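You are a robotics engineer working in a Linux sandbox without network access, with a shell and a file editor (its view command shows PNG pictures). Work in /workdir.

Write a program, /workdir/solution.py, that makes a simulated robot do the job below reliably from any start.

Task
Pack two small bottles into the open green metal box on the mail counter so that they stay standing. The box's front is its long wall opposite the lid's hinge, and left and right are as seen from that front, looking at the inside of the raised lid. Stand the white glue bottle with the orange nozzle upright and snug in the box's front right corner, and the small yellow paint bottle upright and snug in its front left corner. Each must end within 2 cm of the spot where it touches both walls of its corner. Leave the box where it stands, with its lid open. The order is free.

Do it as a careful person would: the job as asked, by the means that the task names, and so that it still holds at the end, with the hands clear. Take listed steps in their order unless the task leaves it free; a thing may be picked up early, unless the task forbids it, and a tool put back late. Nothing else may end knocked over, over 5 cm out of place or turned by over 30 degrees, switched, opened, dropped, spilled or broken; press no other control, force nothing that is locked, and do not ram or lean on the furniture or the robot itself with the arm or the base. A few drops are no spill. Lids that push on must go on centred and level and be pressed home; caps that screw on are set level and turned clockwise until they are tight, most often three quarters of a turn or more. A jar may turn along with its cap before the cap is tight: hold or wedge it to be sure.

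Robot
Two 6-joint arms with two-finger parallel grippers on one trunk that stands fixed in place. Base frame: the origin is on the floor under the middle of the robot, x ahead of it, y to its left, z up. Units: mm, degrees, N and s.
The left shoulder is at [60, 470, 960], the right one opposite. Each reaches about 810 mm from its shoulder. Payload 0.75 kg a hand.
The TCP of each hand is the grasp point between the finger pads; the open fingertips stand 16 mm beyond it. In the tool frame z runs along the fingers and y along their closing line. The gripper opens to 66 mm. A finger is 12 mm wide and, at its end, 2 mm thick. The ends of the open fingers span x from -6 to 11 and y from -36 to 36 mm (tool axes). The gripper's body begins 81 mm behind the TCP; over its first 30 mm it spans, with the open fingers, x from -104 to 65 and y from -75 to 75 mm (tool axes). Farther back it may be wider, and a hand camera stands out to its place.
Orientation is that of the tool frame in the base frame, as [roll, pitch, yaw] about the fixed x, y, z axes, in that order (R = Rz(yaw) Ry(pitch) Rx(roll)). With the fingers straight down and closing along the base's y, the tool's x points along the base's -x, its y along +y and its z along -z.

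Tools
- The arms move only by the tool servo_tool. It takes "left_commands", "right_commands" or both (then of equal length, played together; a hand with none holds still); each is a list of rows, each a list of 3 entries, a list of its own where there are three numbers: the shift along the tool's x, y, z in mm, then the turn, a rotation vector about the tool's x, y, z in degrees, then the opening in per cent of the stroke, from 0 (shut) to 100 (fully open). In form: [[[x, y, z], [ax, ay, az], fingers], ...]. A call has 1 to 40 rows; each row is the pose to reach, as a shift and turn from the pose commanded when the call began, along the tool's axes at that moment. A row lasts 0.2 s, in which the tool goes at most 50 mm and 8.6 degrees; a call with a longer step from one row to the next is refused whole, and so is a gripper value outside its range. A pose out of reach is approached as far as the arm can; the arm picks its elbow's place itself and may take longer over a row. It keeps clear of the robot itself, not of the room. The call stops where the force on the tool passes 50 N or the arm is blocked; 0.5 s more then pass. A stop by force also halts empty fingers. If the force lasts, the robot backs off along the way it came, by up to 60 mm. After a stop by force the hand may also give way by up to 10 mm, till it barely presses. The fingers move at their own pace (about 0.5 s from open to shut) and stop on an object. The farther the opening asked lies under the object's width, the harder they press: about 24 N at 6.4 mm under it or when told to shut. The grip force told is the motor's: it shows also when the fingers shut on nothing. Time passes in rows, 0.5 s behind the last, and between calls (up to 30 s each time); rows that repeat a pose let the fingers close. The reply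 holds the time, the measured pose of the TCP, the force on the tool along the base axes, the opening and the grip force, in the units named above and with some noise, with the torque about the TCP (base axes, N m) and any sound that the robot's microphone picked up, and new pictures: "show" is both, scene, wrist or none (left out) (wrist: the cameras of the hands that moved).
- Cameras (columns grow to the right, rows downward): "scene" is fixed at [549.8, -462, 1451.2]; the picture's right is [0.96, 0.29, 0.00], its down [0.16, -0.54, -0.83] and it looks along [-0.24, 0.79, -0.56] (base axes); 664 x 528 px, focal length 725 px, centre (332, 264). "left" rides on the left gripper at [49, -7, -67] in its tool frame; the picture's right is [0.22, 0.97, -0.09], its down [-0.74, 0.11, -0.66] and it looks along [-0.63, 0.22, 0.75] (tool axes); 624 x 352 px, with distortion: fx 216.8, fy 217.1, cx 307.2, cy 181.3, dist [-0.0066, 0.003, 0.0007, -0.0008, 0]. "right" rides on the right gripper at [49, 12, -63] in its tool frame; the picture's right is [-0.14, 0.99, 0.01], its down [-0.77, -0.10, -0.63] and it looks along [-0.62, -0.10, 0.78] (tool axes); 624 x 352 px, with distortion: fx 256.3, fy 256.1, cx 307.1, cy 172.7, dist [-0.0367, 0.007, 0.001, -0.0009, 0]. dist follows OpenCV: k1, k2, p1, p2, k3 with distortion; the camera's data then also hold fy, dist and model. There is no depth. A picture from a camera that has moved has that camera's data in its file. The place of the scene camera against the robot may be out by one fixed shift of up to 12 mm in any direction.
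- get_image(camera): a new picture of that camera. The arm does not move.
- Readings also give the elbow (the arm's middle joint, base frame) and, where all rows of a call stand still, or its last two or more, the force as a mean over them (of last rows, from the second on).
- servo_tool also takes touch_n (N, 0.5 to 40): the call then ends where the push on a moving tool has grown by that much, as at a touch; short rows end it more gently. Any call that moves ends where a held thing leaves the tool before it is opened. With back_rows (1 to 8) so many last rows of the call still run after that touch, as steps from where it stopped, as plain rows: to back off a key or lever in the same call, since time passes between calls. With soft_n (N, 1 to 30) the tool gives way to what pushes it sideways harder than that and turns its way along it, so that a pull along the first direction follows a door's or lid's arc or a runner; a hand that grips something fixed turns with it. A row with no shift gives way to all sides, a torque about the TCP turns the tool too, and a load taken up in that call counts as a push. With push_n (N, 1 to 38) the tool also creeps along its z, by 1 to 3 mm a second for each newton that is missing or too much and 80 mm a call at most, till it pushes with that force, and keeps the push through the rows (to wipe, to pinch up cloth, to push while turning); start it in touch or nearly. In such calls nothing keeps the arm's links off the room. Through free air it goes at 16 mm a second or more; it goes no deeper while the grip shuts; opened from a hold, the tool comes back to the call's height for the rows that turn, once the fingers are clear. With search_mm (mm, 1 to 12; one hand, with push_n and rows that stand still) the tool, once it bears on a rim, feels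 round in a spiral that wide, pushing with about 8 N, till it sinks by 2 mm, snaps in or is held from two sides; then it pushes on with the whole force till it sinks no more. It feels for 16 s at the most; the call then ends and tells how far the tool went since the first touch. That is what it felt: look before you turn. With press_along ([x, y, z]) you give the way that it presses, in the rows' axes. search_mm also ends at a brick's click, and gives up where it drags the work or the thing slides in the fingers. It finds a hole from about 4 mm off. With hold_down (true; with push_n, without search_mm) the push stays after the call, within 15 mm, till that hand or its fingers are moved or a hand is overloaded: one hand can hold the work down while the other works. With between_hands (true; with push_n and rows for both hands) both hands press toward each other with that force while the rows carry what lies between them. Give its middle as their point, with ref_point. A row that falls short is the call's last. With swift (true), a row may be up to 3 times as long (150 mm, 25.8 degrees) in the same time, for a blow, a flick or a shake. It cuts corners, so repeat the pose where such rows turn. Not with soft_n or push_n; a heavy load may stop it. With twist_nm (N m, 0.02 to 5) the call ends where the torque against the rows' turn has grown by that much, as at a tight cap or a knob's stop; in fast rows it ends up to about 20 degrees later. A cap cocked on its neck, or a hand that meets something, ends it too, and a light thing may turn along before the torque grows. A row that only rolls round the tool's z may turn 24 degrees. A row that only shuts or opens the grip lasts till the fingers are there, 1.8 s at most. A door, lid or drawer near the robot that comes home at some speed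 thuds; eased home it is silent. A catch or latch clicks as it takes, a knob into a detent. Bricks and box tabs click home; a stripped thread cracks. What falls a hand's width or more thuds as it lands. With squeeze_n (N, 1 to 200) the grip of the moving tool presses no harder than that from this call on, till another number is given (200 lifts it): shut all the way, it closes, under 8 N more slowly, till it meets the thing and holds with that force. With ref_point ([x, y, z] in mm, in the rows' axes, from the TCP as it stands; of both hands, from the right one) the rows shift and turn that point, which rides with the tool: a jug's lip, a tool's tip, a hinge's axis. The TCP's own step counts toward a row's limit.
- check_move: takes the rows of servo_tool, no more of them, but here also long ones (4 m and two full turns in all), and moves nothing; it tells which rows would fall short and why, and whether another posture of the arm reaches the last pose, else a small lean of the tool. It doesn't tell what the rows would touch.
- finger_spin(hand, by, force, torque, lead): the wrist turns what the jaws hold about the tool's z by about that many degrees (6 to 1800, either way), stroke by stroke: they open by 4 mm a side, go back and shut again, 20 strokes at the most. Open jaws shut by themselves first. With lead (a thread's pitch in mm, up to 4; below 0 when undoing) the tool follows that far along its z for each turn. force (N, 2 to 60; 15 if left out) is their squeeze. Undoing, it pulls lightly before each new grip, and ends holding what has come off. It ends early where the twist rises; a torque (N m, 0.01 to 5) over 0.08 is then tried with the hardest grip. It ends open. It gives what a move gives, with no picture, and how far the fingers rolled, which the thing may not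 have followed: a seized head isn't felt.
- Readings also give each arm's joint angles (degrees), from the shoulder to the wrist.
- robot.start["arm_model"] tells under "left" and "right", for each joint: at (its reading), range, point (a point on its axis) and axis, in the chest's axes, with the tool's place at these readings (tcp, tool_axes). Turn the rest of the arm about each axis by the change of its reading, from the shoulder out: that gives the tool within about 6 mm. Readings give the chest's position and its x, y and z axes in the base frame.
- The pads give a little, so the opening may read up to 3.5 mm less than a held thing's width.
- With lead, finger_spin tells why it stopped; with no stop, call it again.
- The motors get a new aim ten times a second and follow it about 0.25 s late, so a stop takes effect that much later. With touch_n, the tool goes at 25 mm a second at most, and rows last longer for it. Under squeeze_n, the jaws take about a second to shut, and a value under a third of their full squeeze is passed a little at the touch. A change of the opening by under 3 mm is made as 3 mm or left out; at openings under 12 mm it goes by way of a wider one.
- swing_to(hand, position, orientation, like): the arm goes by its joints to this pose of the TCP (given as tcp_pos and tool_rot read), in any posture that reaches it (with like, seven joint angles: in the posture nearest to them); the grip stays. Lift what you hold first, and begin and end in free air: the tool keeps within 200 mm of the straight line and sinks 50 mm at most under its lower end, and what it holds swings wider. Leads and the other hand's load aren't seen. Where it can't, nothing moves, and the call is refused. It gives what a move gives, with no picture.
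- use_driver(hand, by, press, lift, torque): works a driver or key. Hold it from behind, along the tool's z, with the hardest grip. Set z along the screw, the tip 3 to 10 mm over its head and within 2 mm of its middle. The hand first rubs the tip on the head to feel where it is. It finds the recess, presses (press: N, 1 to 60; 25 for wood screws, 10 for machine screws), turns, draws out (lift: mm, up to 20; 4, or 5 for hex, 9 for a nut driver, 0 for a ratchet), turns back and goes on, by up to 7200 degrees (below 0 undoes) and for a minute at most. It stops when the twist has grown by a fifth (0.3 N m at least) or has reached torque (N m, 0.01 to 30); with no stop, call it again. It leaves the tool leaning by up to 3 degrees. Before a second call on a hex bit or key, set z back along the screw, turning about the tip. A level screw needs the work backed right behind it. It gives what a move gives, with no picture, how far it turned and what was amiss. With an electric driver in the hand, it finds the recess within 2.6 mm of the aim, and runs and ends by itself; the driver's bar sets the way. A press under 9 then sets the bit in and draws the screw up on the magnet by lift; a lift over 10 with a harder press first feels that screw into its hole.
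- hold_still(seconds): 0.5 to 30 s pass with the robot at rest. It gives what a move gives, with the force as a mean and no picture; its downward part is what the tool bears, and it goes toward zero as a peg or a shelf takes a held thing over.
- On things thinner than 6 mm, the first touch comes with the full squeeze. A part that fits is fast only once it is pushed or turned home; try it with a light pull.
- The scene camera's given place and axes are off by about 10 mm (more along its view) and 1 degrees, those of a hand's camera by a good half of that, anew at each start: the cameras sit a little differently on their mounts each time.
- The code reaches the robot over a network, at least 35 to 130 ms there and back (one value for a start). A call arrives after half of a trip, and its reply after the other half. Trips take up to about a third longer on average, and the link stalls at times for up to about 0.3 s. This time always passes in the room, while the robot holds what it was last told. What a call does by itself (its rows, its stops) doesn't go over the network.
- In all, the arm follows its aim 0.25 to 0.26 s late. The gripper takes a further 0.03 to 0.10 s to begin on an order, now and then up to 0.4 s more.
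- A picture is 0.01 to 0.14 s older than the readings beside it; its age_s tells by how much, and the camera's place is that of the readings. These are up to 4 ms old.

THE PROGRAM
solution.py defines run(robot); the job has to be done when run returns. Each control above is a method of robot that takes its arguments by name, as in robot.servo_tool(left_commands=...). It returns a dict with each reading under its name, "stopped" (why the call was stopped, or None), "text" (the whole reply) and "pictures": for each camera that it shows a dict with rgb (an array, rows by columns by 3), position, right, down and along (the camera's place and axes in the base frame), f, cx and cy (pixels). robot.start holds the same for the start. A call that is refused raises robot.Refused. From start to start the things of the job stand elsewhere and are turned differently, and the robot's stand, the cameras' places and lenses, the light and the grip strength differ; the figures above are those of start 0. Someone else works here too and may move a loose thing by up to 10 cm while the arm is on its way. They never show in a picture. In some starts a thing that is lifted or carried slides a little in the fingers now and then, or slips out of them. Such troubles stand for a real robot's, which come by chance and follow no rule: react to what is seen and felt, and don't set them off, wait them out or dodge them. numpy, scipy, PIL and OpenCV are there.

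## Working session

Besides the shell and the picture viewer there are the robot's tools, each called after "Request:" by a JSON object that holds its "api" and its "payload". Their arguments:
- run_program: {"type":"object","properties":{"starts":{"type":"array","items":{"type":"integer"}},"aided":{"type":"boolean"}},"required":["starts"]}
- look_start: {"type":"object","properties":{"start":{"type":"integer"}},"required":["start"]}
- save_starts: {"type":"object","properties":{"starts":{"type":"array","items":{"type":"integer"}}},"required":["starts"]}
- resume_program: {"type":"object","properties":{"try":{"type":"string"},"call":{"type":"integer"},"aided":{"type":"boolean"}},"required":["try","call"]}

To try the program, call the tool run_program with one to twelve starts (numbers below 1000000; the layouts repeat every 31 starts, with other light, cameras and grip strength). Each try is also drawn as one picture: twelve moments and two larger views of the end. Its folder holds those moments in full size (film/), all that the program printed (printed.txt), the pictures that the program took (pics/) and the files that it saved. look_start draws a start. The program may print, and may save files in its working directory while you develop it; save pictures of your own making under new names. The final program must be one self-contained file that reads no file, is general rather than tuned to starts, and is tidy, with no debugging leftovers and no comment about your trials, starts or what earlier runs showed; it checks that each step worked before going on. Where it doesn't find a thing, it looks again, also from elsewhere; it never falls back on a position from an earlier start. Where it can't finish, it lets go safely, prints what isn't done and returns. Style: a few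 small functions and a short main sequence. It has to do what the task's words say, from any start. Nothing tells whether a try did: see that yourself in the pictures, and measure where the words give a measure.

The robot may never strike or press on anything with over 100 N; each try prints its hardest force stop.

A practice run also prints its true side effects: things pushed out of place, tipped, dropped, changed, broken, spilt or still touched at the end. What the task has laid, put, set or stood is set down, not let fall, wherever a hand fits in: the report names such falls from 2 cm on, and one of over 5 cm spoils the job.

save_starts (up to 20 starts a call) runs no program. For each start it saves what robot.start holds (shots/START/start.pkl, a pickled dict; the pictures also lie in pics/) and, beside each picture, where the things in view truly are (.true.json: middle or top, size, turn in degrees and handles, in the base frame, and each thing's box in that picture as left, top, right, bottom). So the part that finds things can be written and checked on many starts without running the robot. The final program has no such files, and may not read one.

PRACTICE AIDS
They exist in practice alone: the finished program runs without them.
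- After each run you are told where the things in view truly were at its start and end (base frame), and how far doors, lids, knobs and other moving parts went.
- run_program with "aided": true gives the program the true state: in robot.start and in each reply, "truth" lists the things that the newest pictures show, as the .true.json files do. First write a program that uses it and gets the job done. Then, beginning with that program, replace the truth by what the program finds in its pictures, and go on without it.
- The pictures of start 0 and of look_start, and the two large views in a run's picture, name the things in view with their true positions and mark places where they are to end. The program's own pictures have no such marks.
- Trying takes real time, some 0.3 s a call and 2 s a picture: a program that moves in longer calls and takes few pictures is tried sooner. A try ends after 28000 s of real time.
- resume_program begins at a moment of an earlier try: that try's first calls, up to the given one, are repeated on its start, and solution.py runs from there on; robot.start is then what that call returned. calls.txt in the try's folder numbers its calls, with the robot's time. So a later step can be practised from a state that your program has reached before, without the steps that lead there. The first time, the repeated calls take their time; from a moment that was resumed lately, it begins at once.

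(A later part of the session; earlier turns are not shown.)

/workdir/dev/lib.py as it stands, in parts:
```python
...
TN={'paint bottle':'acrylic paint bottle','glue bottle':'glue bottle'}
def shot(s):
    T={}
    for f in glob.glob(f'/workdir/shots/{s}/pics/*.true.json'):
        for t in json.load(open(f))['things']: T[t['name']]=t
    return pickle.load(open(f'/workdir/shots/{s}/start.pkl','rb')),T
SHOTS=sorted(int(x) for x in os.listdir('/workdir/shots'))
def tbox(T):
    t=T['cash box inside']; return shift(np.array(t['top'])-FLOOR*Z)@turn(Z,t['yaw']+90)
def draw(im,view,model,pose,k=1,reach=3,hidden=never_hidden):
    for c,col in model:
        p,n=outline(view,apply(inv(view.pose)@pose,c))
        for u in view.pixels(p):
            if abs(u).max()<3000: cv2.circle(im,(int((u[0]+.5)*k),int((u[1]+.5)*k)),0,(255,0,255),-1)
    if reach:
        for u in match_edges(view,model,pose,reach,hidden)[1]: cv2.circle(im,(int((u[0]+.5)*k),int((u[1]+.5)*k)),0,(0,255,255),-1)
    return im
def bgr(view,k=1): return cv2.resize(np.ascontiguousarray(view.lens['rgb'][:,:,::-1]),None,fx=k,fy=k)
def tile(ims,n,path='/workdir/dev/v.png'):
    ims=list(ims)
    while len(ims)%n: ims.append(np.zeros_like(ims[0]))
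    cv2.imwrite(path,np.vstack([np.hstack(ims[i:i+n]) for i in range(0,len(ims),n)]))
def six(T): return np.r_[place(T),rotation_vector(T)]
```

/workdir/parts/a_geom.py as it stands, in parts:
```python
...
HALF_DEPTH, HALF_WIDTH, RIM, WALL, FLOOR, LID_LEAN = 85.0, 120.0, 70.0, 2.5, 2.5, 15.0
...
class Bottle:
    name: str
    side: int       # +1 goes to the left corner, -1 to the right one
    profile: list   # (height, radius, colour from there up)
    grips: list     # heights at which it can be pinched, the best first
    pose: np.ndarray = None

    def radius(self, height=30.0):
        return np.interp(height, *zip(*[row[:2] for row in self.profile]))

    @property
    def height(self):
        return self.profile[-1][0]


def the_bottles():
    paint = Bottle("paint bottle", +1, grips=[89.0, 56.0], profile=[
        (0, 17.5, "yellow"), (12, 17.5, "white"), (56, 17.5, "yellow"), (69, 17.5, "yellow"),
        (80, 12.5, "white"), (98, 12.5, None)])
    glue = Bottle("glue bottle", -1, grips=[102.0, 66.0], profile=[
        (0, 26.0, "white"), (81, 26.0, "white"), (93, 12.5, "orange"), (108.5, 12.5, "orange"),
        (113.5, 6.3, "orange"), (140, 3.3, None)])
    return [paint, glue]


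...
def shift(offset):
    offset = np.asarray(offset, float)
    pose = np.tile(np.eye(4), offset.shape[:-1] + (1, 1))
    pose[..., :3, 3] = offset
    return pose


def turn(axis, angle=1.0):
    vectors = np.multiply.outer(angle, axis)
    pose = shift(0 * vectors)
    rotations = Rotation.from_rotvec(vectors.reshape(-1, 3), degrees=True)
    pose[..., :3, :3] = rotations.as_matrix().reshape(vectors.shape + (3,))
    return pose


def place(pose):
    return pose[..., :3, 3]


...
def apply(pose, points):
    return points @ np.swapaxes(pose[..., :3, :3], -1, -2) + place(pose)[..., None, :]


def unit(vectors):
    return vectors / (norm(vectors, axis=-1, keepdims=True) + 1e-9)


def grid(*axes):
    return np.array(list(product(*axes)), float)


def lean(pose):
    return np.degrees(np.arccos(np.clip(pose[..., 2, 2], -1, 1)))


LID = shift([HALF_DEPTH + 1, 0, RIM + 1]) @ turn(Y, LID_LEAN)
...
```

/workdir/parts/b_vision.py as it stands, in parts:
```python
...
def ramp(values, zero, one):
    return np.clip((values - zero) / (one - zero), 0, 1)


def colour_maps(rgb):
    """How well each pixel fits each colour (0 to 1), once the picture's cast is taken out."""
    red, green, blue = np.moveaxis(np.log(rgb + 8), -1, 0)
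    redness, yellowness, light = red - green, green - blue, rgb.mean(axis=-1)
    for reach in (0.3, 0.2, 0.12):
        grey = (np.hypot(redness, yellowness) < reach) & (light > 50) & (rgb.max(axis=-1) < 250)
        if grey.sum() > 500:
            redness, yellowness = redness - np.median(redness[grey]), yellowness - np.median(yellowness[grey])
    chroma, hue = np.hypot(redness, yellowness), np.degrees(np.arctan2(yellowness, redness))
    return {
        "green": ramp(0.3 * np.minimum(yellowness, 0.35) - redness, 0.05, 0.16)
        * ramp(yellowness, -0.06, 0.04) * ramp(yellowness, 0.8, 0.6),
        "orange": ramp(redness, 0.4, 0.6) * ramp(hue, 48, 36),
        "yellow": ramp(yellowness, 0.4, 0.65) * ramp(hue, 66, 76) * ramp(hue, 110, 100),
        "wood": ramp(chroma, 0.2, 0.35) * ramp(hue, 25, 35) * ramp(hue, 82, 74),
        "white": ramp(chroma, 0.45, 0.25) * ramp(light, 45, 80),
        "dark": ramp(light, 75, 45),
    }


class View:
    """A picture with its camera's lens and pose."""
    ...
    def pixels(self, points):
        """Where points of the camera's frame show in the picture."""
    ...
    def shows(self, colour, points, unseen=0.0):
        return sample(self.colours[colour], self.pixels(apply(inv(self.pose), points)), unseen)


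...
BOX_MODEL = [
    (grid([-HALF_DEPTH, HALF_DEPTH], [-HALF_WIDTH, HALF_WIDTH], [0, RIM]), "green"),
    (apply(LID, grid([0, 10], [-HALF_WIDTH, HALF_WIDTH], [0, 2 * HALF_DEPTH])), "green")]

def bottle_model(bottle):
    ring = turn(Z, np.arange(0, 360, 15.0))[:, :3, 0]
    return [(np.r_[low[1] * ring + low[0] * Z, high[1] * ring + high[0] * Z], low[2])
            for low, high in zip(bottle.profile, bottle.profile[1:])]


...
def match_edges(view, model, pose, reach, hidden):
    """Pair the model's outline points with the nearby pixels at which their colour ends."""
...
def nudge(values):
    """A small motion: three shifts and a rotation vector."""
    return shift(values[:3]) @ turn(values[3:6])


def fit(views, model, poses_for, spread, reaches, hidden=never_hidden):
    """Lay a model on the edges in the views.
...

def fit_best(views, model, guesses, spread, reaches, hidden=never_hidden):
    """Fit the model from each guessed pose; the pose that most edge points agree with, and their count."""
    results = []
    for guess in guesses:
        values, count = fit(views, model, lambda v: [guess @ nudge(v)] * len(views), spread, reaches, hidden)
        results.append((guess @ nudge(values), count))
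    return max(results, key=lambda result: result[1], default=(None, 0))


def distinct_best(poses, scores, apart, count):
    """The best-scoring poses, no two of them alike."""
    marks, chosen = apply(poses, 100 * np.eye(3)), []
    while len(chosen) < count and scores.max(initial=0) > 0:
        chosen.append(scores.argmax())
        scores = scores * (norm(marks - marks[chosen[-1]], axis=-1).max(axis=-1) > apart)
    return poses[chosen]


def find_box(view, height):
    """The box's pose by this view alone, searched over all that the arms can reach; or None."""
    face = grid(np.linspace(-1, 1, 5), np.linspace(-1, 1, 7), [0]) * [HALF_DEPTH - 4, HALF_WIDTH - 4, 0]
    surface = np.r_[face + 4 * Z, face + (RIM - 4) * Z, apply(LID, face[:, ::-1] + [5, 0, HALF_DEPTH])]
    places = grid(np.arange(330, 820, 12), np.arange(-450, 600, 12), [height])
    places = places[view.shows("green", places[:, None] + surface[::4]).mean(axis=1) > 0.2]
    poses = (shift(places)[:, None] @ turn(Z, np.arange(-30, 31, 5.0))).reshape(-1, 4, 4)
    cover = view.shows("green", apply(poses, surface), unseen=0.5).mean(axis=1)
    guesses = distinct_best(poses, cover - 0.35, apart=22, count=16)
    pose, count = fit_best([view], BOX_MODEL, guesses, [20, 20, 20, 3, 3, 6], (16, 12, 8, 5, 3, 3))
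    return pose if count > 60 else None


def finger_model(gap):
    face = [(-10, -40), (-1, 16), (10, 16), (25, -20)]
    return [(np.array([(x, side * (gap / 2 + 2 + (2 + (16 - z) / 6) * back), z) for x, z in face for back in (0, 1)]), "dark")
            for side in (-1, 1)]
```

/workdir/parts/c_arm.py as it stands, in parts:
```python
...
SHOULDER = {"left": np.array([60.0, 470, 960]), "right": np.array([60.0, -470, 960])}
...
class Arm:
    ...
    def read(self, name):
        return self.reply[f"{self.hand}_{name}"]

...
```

View /workdir/dev/v.png

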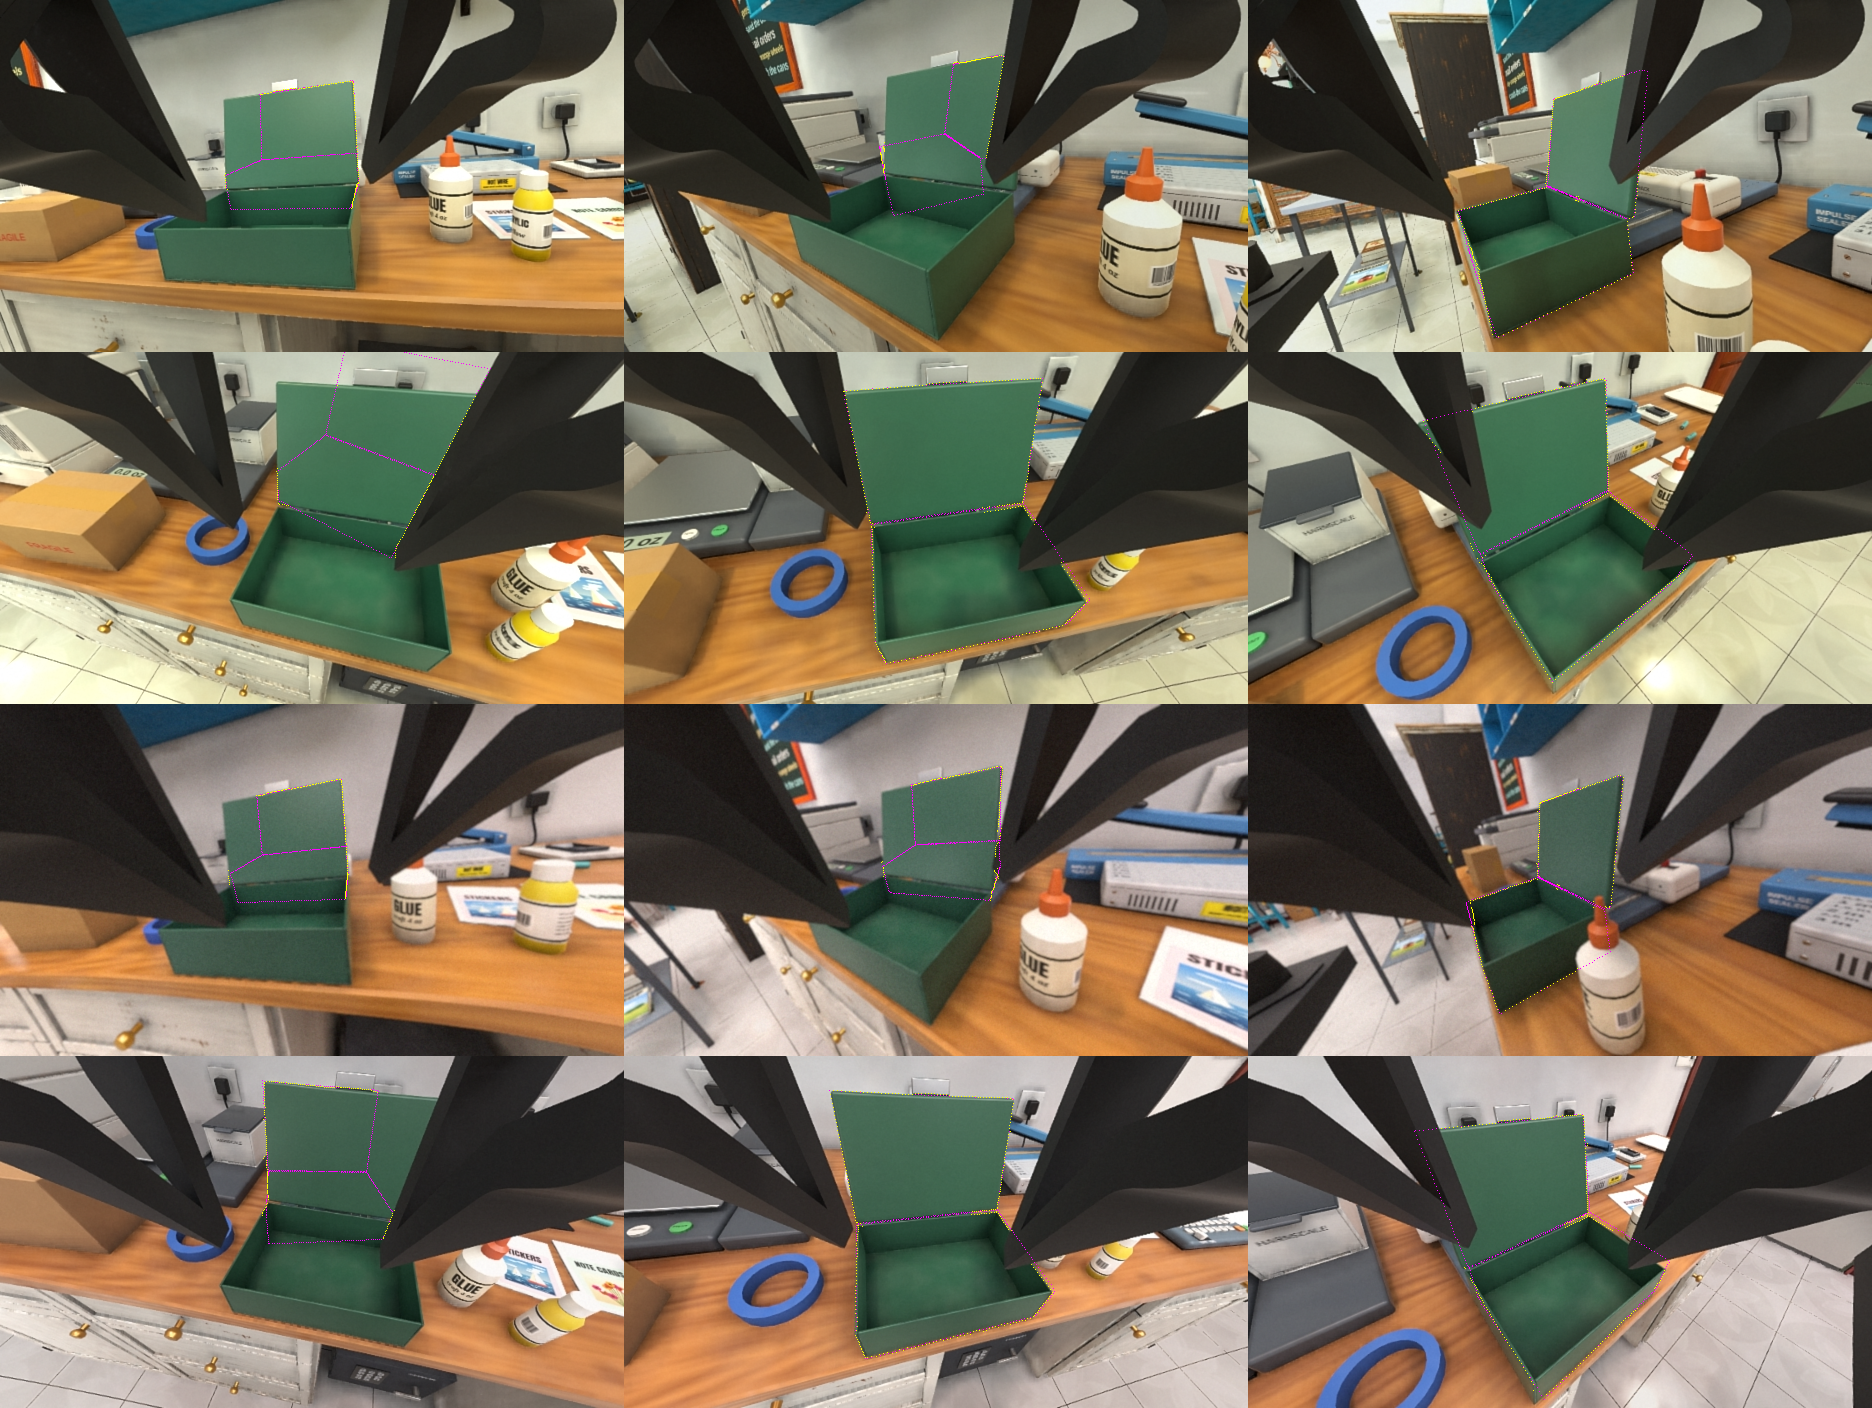

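```bash
cd /workdir
python3 - <<'E'
s=open('parts/b_vision.py').read()
s=s.replace('''    cover = view.shows("green", apply(poses, surface), unseen=0.5).mean(axis=1)
    guesses = distinct_best(poses, cover - 0.35, apart=22, count=16)
''','''    points = apply(poses, surface)
    cover = (view.shows("green", points, unseen=0.5) - 0.45) / norm(points - place(view.pose), axis=-1)**2
    guesses = distinct_best(poses, cover.sum(axis=1), apart=22, count=16)
''')
s=s.replace('''"dark": ramp(light, 75, 45),''','''"dark": ramp(light, 100, 60) * ramp(chroma, 0.45, 0.25),''')
open('parts/b_vision.py','w').write(s)
E
cat > dev/z.py <<'E'
from lib import *
V=[]
for s in SHOTS:
    d,T=shot(s)
    for h in SHOULDER:
        r,p,y=d[h+'_tool_rot']; tool=shift(d[h+'_tcp_pos'])@turn(Z,y)@turn(Y,p)@turn(X,r)
        v=View(d['pictures'][h]); v.pose=inv(tool)@v.pose; V.append(v)
def fm(q):
    # upper back x, tip upper x, tip lower x, lower back x, tip y, back y upper, back y lower, thickness lower, dz tip upper, thick upper
    P=[(q[0],q[5],-30),(q[1],q[4],16+q[8]),(q[2],q[4],16),(q[3],q[6],-15),(q[2],q[4]+2,16),(q[1],q[4]+2,16+q[8]),(q[3],q[6]+q[7],-15)]
    return [(np.array(P)*[1,s,1],'dark') for s in(-1,1)]
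q=np.array([-8,-1,10,23,35,35,35,7,0.])
G=shift(grid([-6,0,6],[-6,0,6],[0]))
for it in range(4):
    R=[fit_best([v],fm(q),G,[5,5,5,.5,.5,.5],(14,8,5,3,3)) for v in V]
    good=[(v,p) for v,(p,n) in zip(V,R) if n>45]
    M=[match_edges(v,fm(q),p,5,never_hidden)[1] for v,p in good]
    def res(x):
        o=[]
        for i,((v,p),m) in enumerate(zip(good,M)):
            P=nudge(x[9+6*i:15+6*i]); D=[]
            for c,_ in fm(x[:9]):
                u=v.pixels(apply(inv(v.pose)@P,c)); u=u[cv2.convexHull(np.float32(u),returnPoints=False)[:,0]]; t=unit(np.roll(u,-1,0)-u); nn=np.c_[t[:,1],-t[:,0]]
                D.append(((m[:,None]-u)*nn).sum(-1).max(1))
            o.append(np.r_[np.arcsinh(np.min(D,0))*.5,x[9+6*i:15+6*i]/[4,4,4,.4,.4,.4]])
        return o
    x=np.r_[q,np.concatenate([six(p) for v,p in good])]
    for k in range(4):
        r0=res(x); r=np.concatenate(r0); J=np.zeros((len(r),len(x))); own=np.concatenate([np.full(len(a),i) for i,a in enumerate(r0)])
        for j in range(9): e=np.zeros(len(x)); e[j]=.01; J[:,j]=(np.concatenate(res(x+e))-r)/.01
        for j in range(6): e=np.zeros(len(x)); e[9+j::6]=.01; J[np.arange(len(r)),9+j+6*own]=(np.concatenate(res(x+e))-r)/.01
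        x-=np.linalg.solve(J.T@J+np.eye(len(x))*.01,J.T@r)
    q=x[:9]; print(len(good),q,x[9:].reshape(-1,6).mean(0),x[9:].reshape(-1,6).std(0),np.median([n for p,n in R]))
ims=[cv2.getRectSubPix(draw(bgr(v,2),v,fm(q),p,2),(700,360),tuple(2*v.pixels(apply(inv(v.pose),np.array([[0,0,5.]])))[0]))[::-1,::-1] for v,(p,n) in list(zip(V,R))[3:7]]
tile(ims,2)
E
python3 dev/z.py
```

```text
23 [-14.2  -0.3   9.4  17.7  33.3  36.4  36.4   7.2  -0.4] [ 0.2  1.7  1.   0.1 -0.  -0. ] [3.8 2.9 4.6 0.1 0.1 0.2] 39.0
79 [-16.   -1.3   8.3  15.7  33.   36.6  37.2   8.   -1. ] [ 0.1  0.9  1.6  0.   0.  -0. ] [5.1 3.8 5.2 0.2 0.1 0.2] 70.5
78 [-16.1  -1.2   8.5  15.6  32.9  36.6  37.4   8.2  -0.8] [ 0.1  0.8  1.3  0.   0.  -0. ] [5.2 3.8 5.2 0.2 0.1 0.2] 72.0
78 [-16.1  -1.    8.6  15.7  32.8  36.6  37.4   8.2  -0.7] [ 0.1  0.8  1.1  0.  -0.  -0. ] [5.1 3.8 5.1 0.2 0.1 0.2] 73.0
```

View /workdir/dev/v.png

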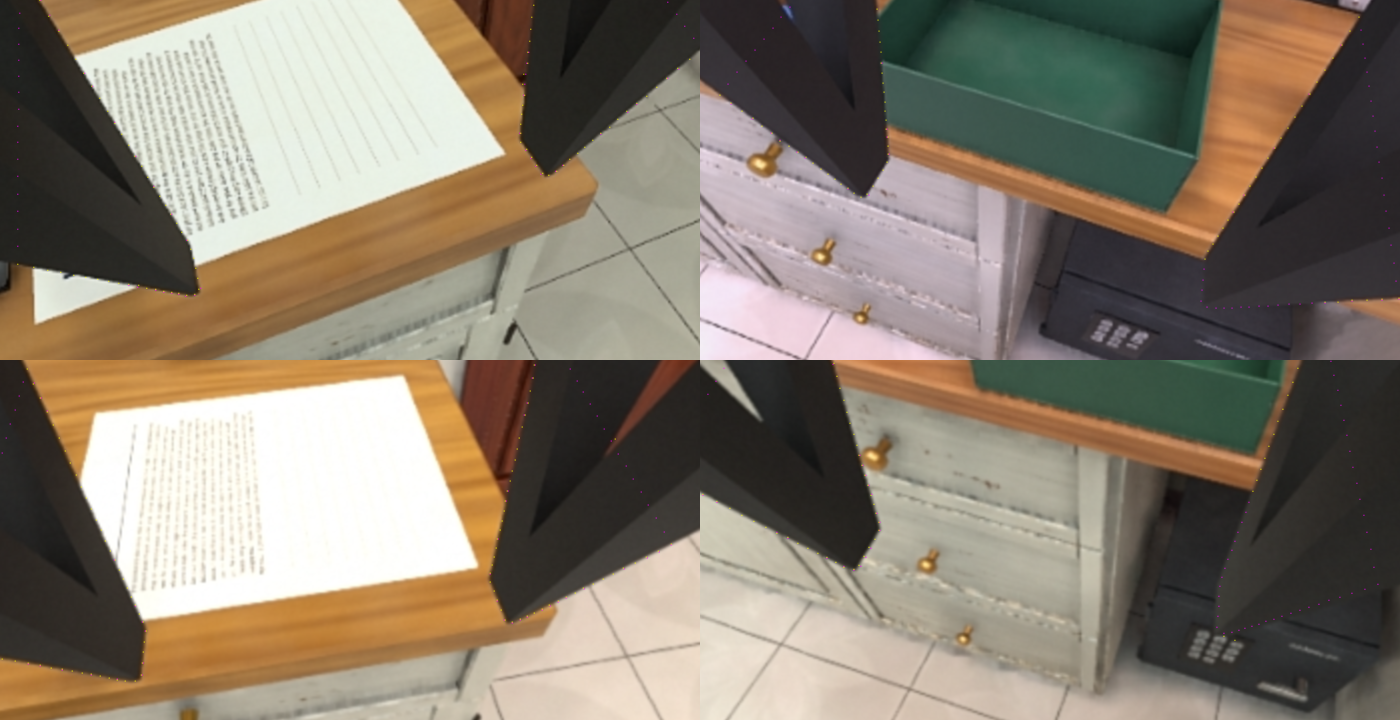

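```bash
cd /workdir
python3 - <<'E'
s=open('parts/b_vision.py').read()
a=s.index('def fit_best'); b=s.index('def distinct_best')
s=s[:a]+'''def refine(views, model, guess, spread, reaches, hidden=never_hidden):
    """Fit one pose of the model, starting from a guess; also tells how many edge points agree."""
    middle = shift(apply(guess, np.concatenate([corners for corners, _ in model])).mean(axis=0))

    def pose_for(values):
        return middle @ nudge(values) @ inv(middle) @ guess

    values, count = fit(views, model, lambda values: [pose_for(values)] * len(views), spread, reaches, hidden)
    return pose_for(values), count


def fit_best(view, model, guesses, spread, reaches, enough):
    """The fitted pose with which most edge points agree; None if these are not enough."""
    results = [refine([view], model, guess, spread, reaches) for guess in guesses]
    return max([(None, enough), *results], key=lambda result: result[1])[0]


'''+s[b:]
s=s.replace('''    pose, count = fit_best([view], BOX_MODEL, guesses, [20, 20, 20, 3, 3, 6], (16, 12, 8, 5, 3, 3))
    return pose if count > 60 else None
''','''    return fit_best(view, BOX_MODEL, guesses, [20, 20, 20, 3, 3, 6], (16, 12, 8, 5, 3, 3), enough=60)
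''')
s=s.replace('''

def bottle_model''','''FINGER = np.array([(-16.1, 36.7, -30), (-1, 32.9, 15.3), (8.6, 32.9, 16), (15.7, 37.5, -15),
                   (8.6, 34.9, 16), (-1, 34.9, 15.3), (15.7, 45.7, -15)])
OPEN_FINGERS_MODEL = [(FINGER * [1, side, 1], "dark") for side in (-1, 1)]


def bottle_model''')
s=s[:s.index('def finger_model')]+'''def find_fingers(view, tool):
    """The tool's pose as its open fingers show it in the hand's own view; or None."""
    guesses = tool @ shift(grid([-10, -5, 0, 5, 10], [-7, 0, 7], [-4, 4]))
    return fit_best(view, OPEN_FINGERS_MODEL, guesses, [8, 8, 8, 0.4, 0.4, 0.4], (14, 8, 5, 3, 3), enough=55)


def behind_box(view, box, points):
    """Which points the box's walls or lid hide from the camera."""
    hidden = np.zeros(points.shape[:-1], bool)
    sheets = [(LID, HALF_WIDTH, 2 * HALF_DEPTH)]
    for angle, out, half in ((0, HALF_DEPTH, HALF_WIDTH), (90, HALF_WIDTH, HALF_DEPTH)):
        sheets += [(turn(Z, angle) @ shift(side * out * X), half, RIM) for side in (-1, 1)]
    for sheet, half, height in sheets:
        eye, there = place(inv(box @ sheet) @ view.pose), apply(inv(box @ sheet), points)
        crossing = there + (eye - there) * there[..., :1] / (there[..., :1] - eye[0] + 1e-9)
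        hidden |= ((there[..., 0] * eye[0] < 0) & (abs(crossing[..., 1]) < half)
                   & (crossing[..., 2] > 0) & (crossing[..., 2] < height))
    return hidden


def likeness(view, box, bottle, poses):
    """How much the view looks as if the bottle had each pose: up to 1, and 0 where it can't tell."""
    heights = np.arange(5, bottle.height - 2, 7.0)
    colours = np.array([[colour for z, _, colour in bottle.profile if z <= height][-1] for height in heights])
    middles, axis = apply(poses, np.outer(heights, Z)), poses[:, None, :3, 2]
    side = unit(np.cross(axis, place(view.pose) - middles))
    front, radius = np.cross(side, axis), bottle.radius(heights)[:, None]
    on = np.array([middles + radius * (u * side + v * front) for u, v in ((-0.7, 0.7), (0, 1), (0.7, 0.7))])
    off = np.array([middles + u * (1.1 * radius + 3) * side for u in (-1, 1)])
    score = 0
    for colour, weight in ((bottle.colour, 1.2), ("white", 0.6)):
        inner, outer = on[:, :, colours == colour], off[:, :, colours == colour]
        fits = view.shows(colour, inner)
        seen = ~behind_box(view, box, inner) * np.maximum(1 - view.shows("dark", inner, unseen=1), fits)
        score += weight * (seen * (fits * (1 - 0.6 * view.shows(colour, outer).mean(axis=0)) - 0.4)).mean(axis=(0, 2))
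    return score


def find_bottle(views, box, bottle, poses, spread):
    """The bottle's pose, fitted from the likeliest of the given ones, and its likeness."""
    def score(candidates):
        return sum(likeness(view, box, bottle, candidates) for view in views) + 0.04 * (lean(candidates) < 10)

    def hidden(view, points, pose):
        sight = points + unit(place(view.pose) - points) * np.array([4, 10, 20, 35])[:, None, None]
        x, y, z = np.moveaxis(apply(inv(pose), sight), -1, 0)
        in_itself = (np.hypot(x, y) < bottle.radius(z) - 1) & (z > 0) & (z < bottle.height)
        return in_itself.any(axis=0) | behind_box(view, box, points - 3 * Z)

    best, top = None, 0.12
    for guess in distinct_best(poses, score(poses), apart=12, count=5):
        scale = max(view.lens["f"] / norm(place(guess) - place(view.pose)) for view in views)
        reaches = [max(2, round(scale * length)) for length in (6, 4, 3, 2, 1.5)]
        pose, count = refine(views, bottle_model(bottle), guess, spread, reaches, hidden)
        if count >= 15 and score(pose[None])[0] > top:
            best, top = pose, score(pose[None])[0]
    return best, top


def poses_on_counter(views, box, bottle):
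    """Poses, standing, leaning or lying in and round the box, that put the bottle's colour where it shows."""
    marks = apply(box, grid(np.arange(-130, 200, 5), np.arange(-560, 260, 5), [1]))
    poses = []
    for angle in (0, 25, 40, 55, 70, 90):
        rise = bottle.mark * np.cos(np.radians(angle)) + bottle.radius() * np.sin(np.radians(angle))
        points = marks + rise * Z
        points = points[sum(view.shows(bottle.colour, points) for view in views) > 0.4]
        turns = turn(Z, np.arange(0, 360, 12.0 if angle else 360)) @ turn(Y, angle) @ shift(-bottle.mark * Z)
        poses.append((shift(points)[:, None] @ turns).reshape(-1, 4, 4))
    return np.concatenate(poses)


def poses_near(pose):
    steps = np.arange(-20, 21, 4)
    return shift(grid(steps, steps, steps[1:-1])) @ pose


'''
open('parts/b_vision.py','w').write(s)
s=open('parts/a_geom.py').read()
s=s.replace('''    grips: list ''','''    colour: str     # the colour that tells it apart
    mark: float     # the height at which that colour shows best
    grips: list ''').replace('+1, grips','+1, colour="yellow", mark=66.0, grips').replace('-1, grips','-1, colour="orange", mark=105.0, grips')
open('parts/a_geom.py','w').write(s)
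E
cat > dev/t_scene.py <<'E'
from lib import *
for s in SHOTS:
    d,T=shot(s); v=View(d['pictures']['scene']); t0=time.time(); box=find_box(v,860)
    if T: v.pose=tbox(T)@inv(box)@v.pose; box=tbox(T)
    print(s,end=' ')
    for b in the_bottles():
        p,sc=find_bottle([v],box,b,poses_on_counter([v],box,b),[10,10,1,1,1,10])
        if p is None: print('NONE',end=' '); continue
        e=place(p@shift(b.height/2*Z))-T[TN[b.name]]['centre'] if T else 0*Z
        print(b.name[0],*e.round().astype(int),f'L{lean(p):.0f} {sc:.2f}',end=' ')
    print('|',end=' ')
print(time.time()-t0)
E
python3 dev/t_scene.py
cat > dev/z.py <<'E'
from lib import *
ims=[];OUT=[]
for d in sorted(glob.glob('runs/005*')):
    L=pickle.load(open(d+'/log.pkl','rb')); print(d[9:]); M={}
    for h in SHOULDER:
        S=[e for e in L if e['tag']=='survey' and e['hand']==h]; ms=[]
        for e in S:
            v=View(e['pics'][h]); t=find_fingers(v,e['tool'])
            if t is not None: ms.append(inv(t)@v.pose)
        if S: M[h]=ms[0].copy(); M[h][:3,3]=np.median(place(np.array(ms)),0); print(' mount',h,len(ms),np.ptp(place(np.array(ms)),axis=0))
    for e in L:
        h=e['hand']
        if e['tag'] in('pre','grip','over','in'):
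            v=View(e['pics'][h]); v.pose=e['tool']@M[h]; b=[x for x in the_bottles() if x.name==e['bottle']][0]
            c=np.array(e['truth'][TN[b.name]]['centre']); g=shift(c-b.height/2*Z)
            p,sc=find_bottle([v],tbox(e['truth']),b,poses_near(g),[10,10,10,5,5,5])
            if e['tag']=='grip' : print(' ||',end='')
            if p is None: print(' NONE',end='\n' if e['tag']=='in' else ''); continue
            print(' ',b.name[0]+h[0],*(place(p@shift(b.height/2*Z))-c).round().astype(int),f'L{lean(p):.0f} {sc:.1f}',end='\n' if e['tag']=='in' else '')
            OUT.append((e['pics'][h],v.pose,b.name,p))
            if d[-2:]=='17' : ims.append(cv2.getRectSubPix(draw(bgr(v,2),v,bottle_model(b),p,2),(310,520),tuple(2*v.pixels(apply(inv(v.pose)@p,np.array([[0,0,b.height*.65]])))[0]))[::-1,::-1])
tile(ims,6); pickle.dump(OUT,open('dev/close.pkl','wb'))
E
python3 dev/z.py | cut -c1-175 | head -32
```

```text
0 p 2 0 -30 L90 0.41 g 3 51 2 L40 1.04 | 1 p -3 -4 1 L0 0.86 g 7 21 5 L25 1.04 | 2 p -2 -2 2 L0 0.82 g 23 39 2 L40 0.83 | 3 p 0 -2 -5 L55 0.35 g -2 -22 6 L25 0.50 | 4 p 3 -6 0 L0 0.70 g 31 -52 1 L40 0.67 | 5 p 2 -3 1 L0 0.67 g 3 -24 6 L25 0.80 | 6 p 0 -1 1 L0 1.01 g -3 35 2 L40 0.27 | 7 p -3 -11 -30 L90 0.57 g 11 21 6 L25 0.91 | 8 p -1 -9 -30 L90 0.40 g 14 21 6 L25 0.95 | 9 p -1 -3 1 L0 0.66 g -5 -26 6 L25 0.77 | 10 p 2 -22 -30 L90 0.50 g 1 -18 1 L0 0.65 | 11 p 0 0 0 L70 0.58 g 0 0 0 L40 0.67 | 12 p 4 -21 -14 L70 0.37 g -1 -5 2 L0 0.61 | 13 p 5 -10 -30 L90 0.47 g 7 22 6 L25 0.96 | 14 p 0 3 -30 L90 0.50 g 8 19 6 L25 0.93 | 15 p 0 0 0 L0 0.96 g 0 0 0 L40 1.02 | 16 p 5 -8 -30 L90 0.45 g -18 16 6 L25 0.55 | 17 p 0 -7 1 L0 0.86 g 13 -51 2 L40 0.70 | 18 p 1 -12 1 L0 0.99 NONE | 19 p 6 -8 -30 L90 0.47 g -13 19 6 L25 0.85 | 20 p 0 -2 2 L0 0.81 g -12 22 6 L25 1.01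 | 21 p -8 -9 -30 L90 0.36 g -14 -26 6 L25 0.73 | 22 p -10 -8 -30 L90 0.43 g -3 23 6 L25 0.91 | 23 p -3 -4 0 L0 0.66 g -6 -28 5 L25 0.84 | 24 p -1 -1 -6 L55 0.34 g 8 22 5 L25 0.70 | 25 p 1 -3 -6 L55 0.21 g 1 22 5 L25 0.63 | 26 p 0 0 0 L0 0.73 g 0 0 0 L25 0.63 | 27 p -9 -54 -30 L90 0.38 g -3 -23 6 L25 0.87 | 28 p -14 -7 -30 L90 0.41 g -2 -8 1 L0 0.87 | 29 p -8 -77 -30 L90 0.52 g 0 -15 -7 L55 0.77 | 30 p 0 -4 2 L0 0.92 NONE | 31 p -3 -1 -5 L55 0.32 g 5 23 6 L25 0.86 | 32 p 2 -14 -31 L90 0.30 g 4 25 5 L25 1.03 | 33 p -2 -3 2 L0 0.72 g 24 36 2 L40 0.92 | 34 p 10 -13 -14 L70 0.41 g 19 -13 6 L25 0.77 | 35 p -1 -5 -6 L55 0.20 g -11 -17 5 L25 0.60 | 42 p 0 0 0 L0 0.73 g 0 0 0 L0 0.66 | 46 p 0 -4 2 L0 0.93 g 18 46 2 L40 1.01 | 62 p -8 -1 -14 L70 0.47 g -8 8 6 L25 0.35 | 73 p 0 0 0 L70 0.42 g 0 0 0 L25 0.57 | 1.1990156173706055
start1
 mount left 3 [0.  0.1 0.2]
  pl 9 -5 2 L3 0.7  pl 6 -3 3 L6 0.7  pl 6 -3 4 L6 0.7 ||  pl 5 -2 5 L3 0.7  pl -1 0 6 L5 0.6  pl -6 -7 5 L2 0.6
start10
 mount left 3 [0.1 0.1 0. ]
 mount right 3 [0.  0.2 0.2]
  pr -2 0 5 L2 0.7  pr 1 2 1 L3 0.7  pr 7 2 1 L1 0.7 ||  pr 2 2 2 L1 0.7  pr 2 3 1 L2 0.8  pr 5 8 2 L4 0.9
  pl -1 0 4 L2 1.0  pl 1 0 3 L1 0.8  pl -2 4 9 L4 0.9 ||  pl 4 -1 1 L2 0.9  pl 5 1 0 L2 0.9  pl 5 1 0 L1 0.8
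  gr 6 3 7 L4 0.2  gr 4 2 8 L3 0.3  gr 0 -1 8 L7 0.3 ||  gr 0 -1 8 L7 0.4  gr 7 7 9 L1 0.4  gr -1 0 7 L9 0.4
  gl 8 -6 1 L3 0.2  gl 2 0 6 L5 0.5  gl 4 -1 6 L4 0.6 ||  gl 2 2 6 L6 0.6  gl 1 1 6 L6 0.6  gl 0 1 5 L5 0.6
start13
 mount left 3 [0.  0.1 0.1]
 mount right 3 [0.1 0.1 0.1]
  pr 6 3 -1 L1 1.0  pr 3 1 2 L1 0.9  pr 4 0 2 L1 0.8 ||  pr 0 -1 5 L2 0.8  pr 7 1 -1 L2 0.8  pr 7 1 -2 L4 0.8
  pl -6 -3 -1 L5 0.8  pl 0 -11 -4 L3 0.8  pl -5 -4 0 L6 0.7 ||  pl 0 -9 -3 L2 0.7  pl 3 3 10 L2 0.7  pl 4 2 9 L2 0.6
  gl 8 -14 -3 L3 0.7  gl -3 -5 2 L7 0.7  gl 5 -16 1 L2 0.7 ||  gl 4 -9 1 L3 0.8  gl 0 -3 3 L8 0.8  gl -3 -6 2 L7 0.8
start17
 mount left 3 [0.1 0.1 0.1]
  pl -1 11 0 L2 0.8  pl 11 2 -9 L1 0.8  pl 8 5 -4 L2 0.8 ||  pl 9 3 -6 L1 0.8  pl -1 5 -5 L4 0.8  pl 2 7 -3 L4 0.8
  gl 10 5 -5 L5 0.7  gl 7 6 -2 L7 0.9  gl 6 7 1 L8 0.8 ||  gl 5 6 0 L6 0.8  gl 3 4 1 L7 0.8  gl 3 5 0 L8 0.9
start21
 mount left 3 [0.1 0.1 0.2]
 mount right 3 [0.1 0.  0. ]
  pr 10 1 15 L4 0.7  pr 7 8 13 L4 0.6  pr 6 10 9 L2 0.5 ||  pr 6 5 10 L3 0.4  pr 3 10 6 L4 0.6  pr 12 0 4 L2 0.6
  pl 6 -8 -3 L1 0.8  pl 1 -4 0 L2 0.7  pl 2 -7 2 L3 0.7 ||  pl 1 -5 1 L0 0.7  pl 1 -3 2 L1 0.8  pl 7 -6 -1 L1 0.8
  gr 7 -2 3 L3 0.8  gr 7 -5 6 L3 0.8  gr 5 -8 7 L6 0.9 ||  gr 10 -3 7 L1 0.8  gr 13 2 4 L1 0.8  gr 7 -2 6 L5 0.8
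  gl 3 -6 4 L3 0.9  gl 1 -5 5 L4 0.9  gl 0 -4 6 L5 0.9 ||  gl 3 -8 5 L1 0.9  gl 1 -3 6 L6 0.9  gl -1 -3 7 L5 0.9
start25
 mount left 3 [0.1 0.1 0.1]
 mount right 3 [0.1 0.2 0.2]
  pr 17 5 -9 L1 0.6  pr 7 2 -2 L2 0.6  pr 7 1 -2 L2 0.5 ||  pr 8 4 -2 L3 0.6  pr 8 2 -2 L2 0.6  pr 6 4 -2 L2 0.7
  pl 2 -9 5 L5 0.6  pl 7 -13 3 L6 0.6  pl 4 -8 5 L4 0.5 ||  pl 6 -11 4 L5 0.5  pl -3 -4 6 L1 0.8  pl 4 -7 4 L4 0.8
```

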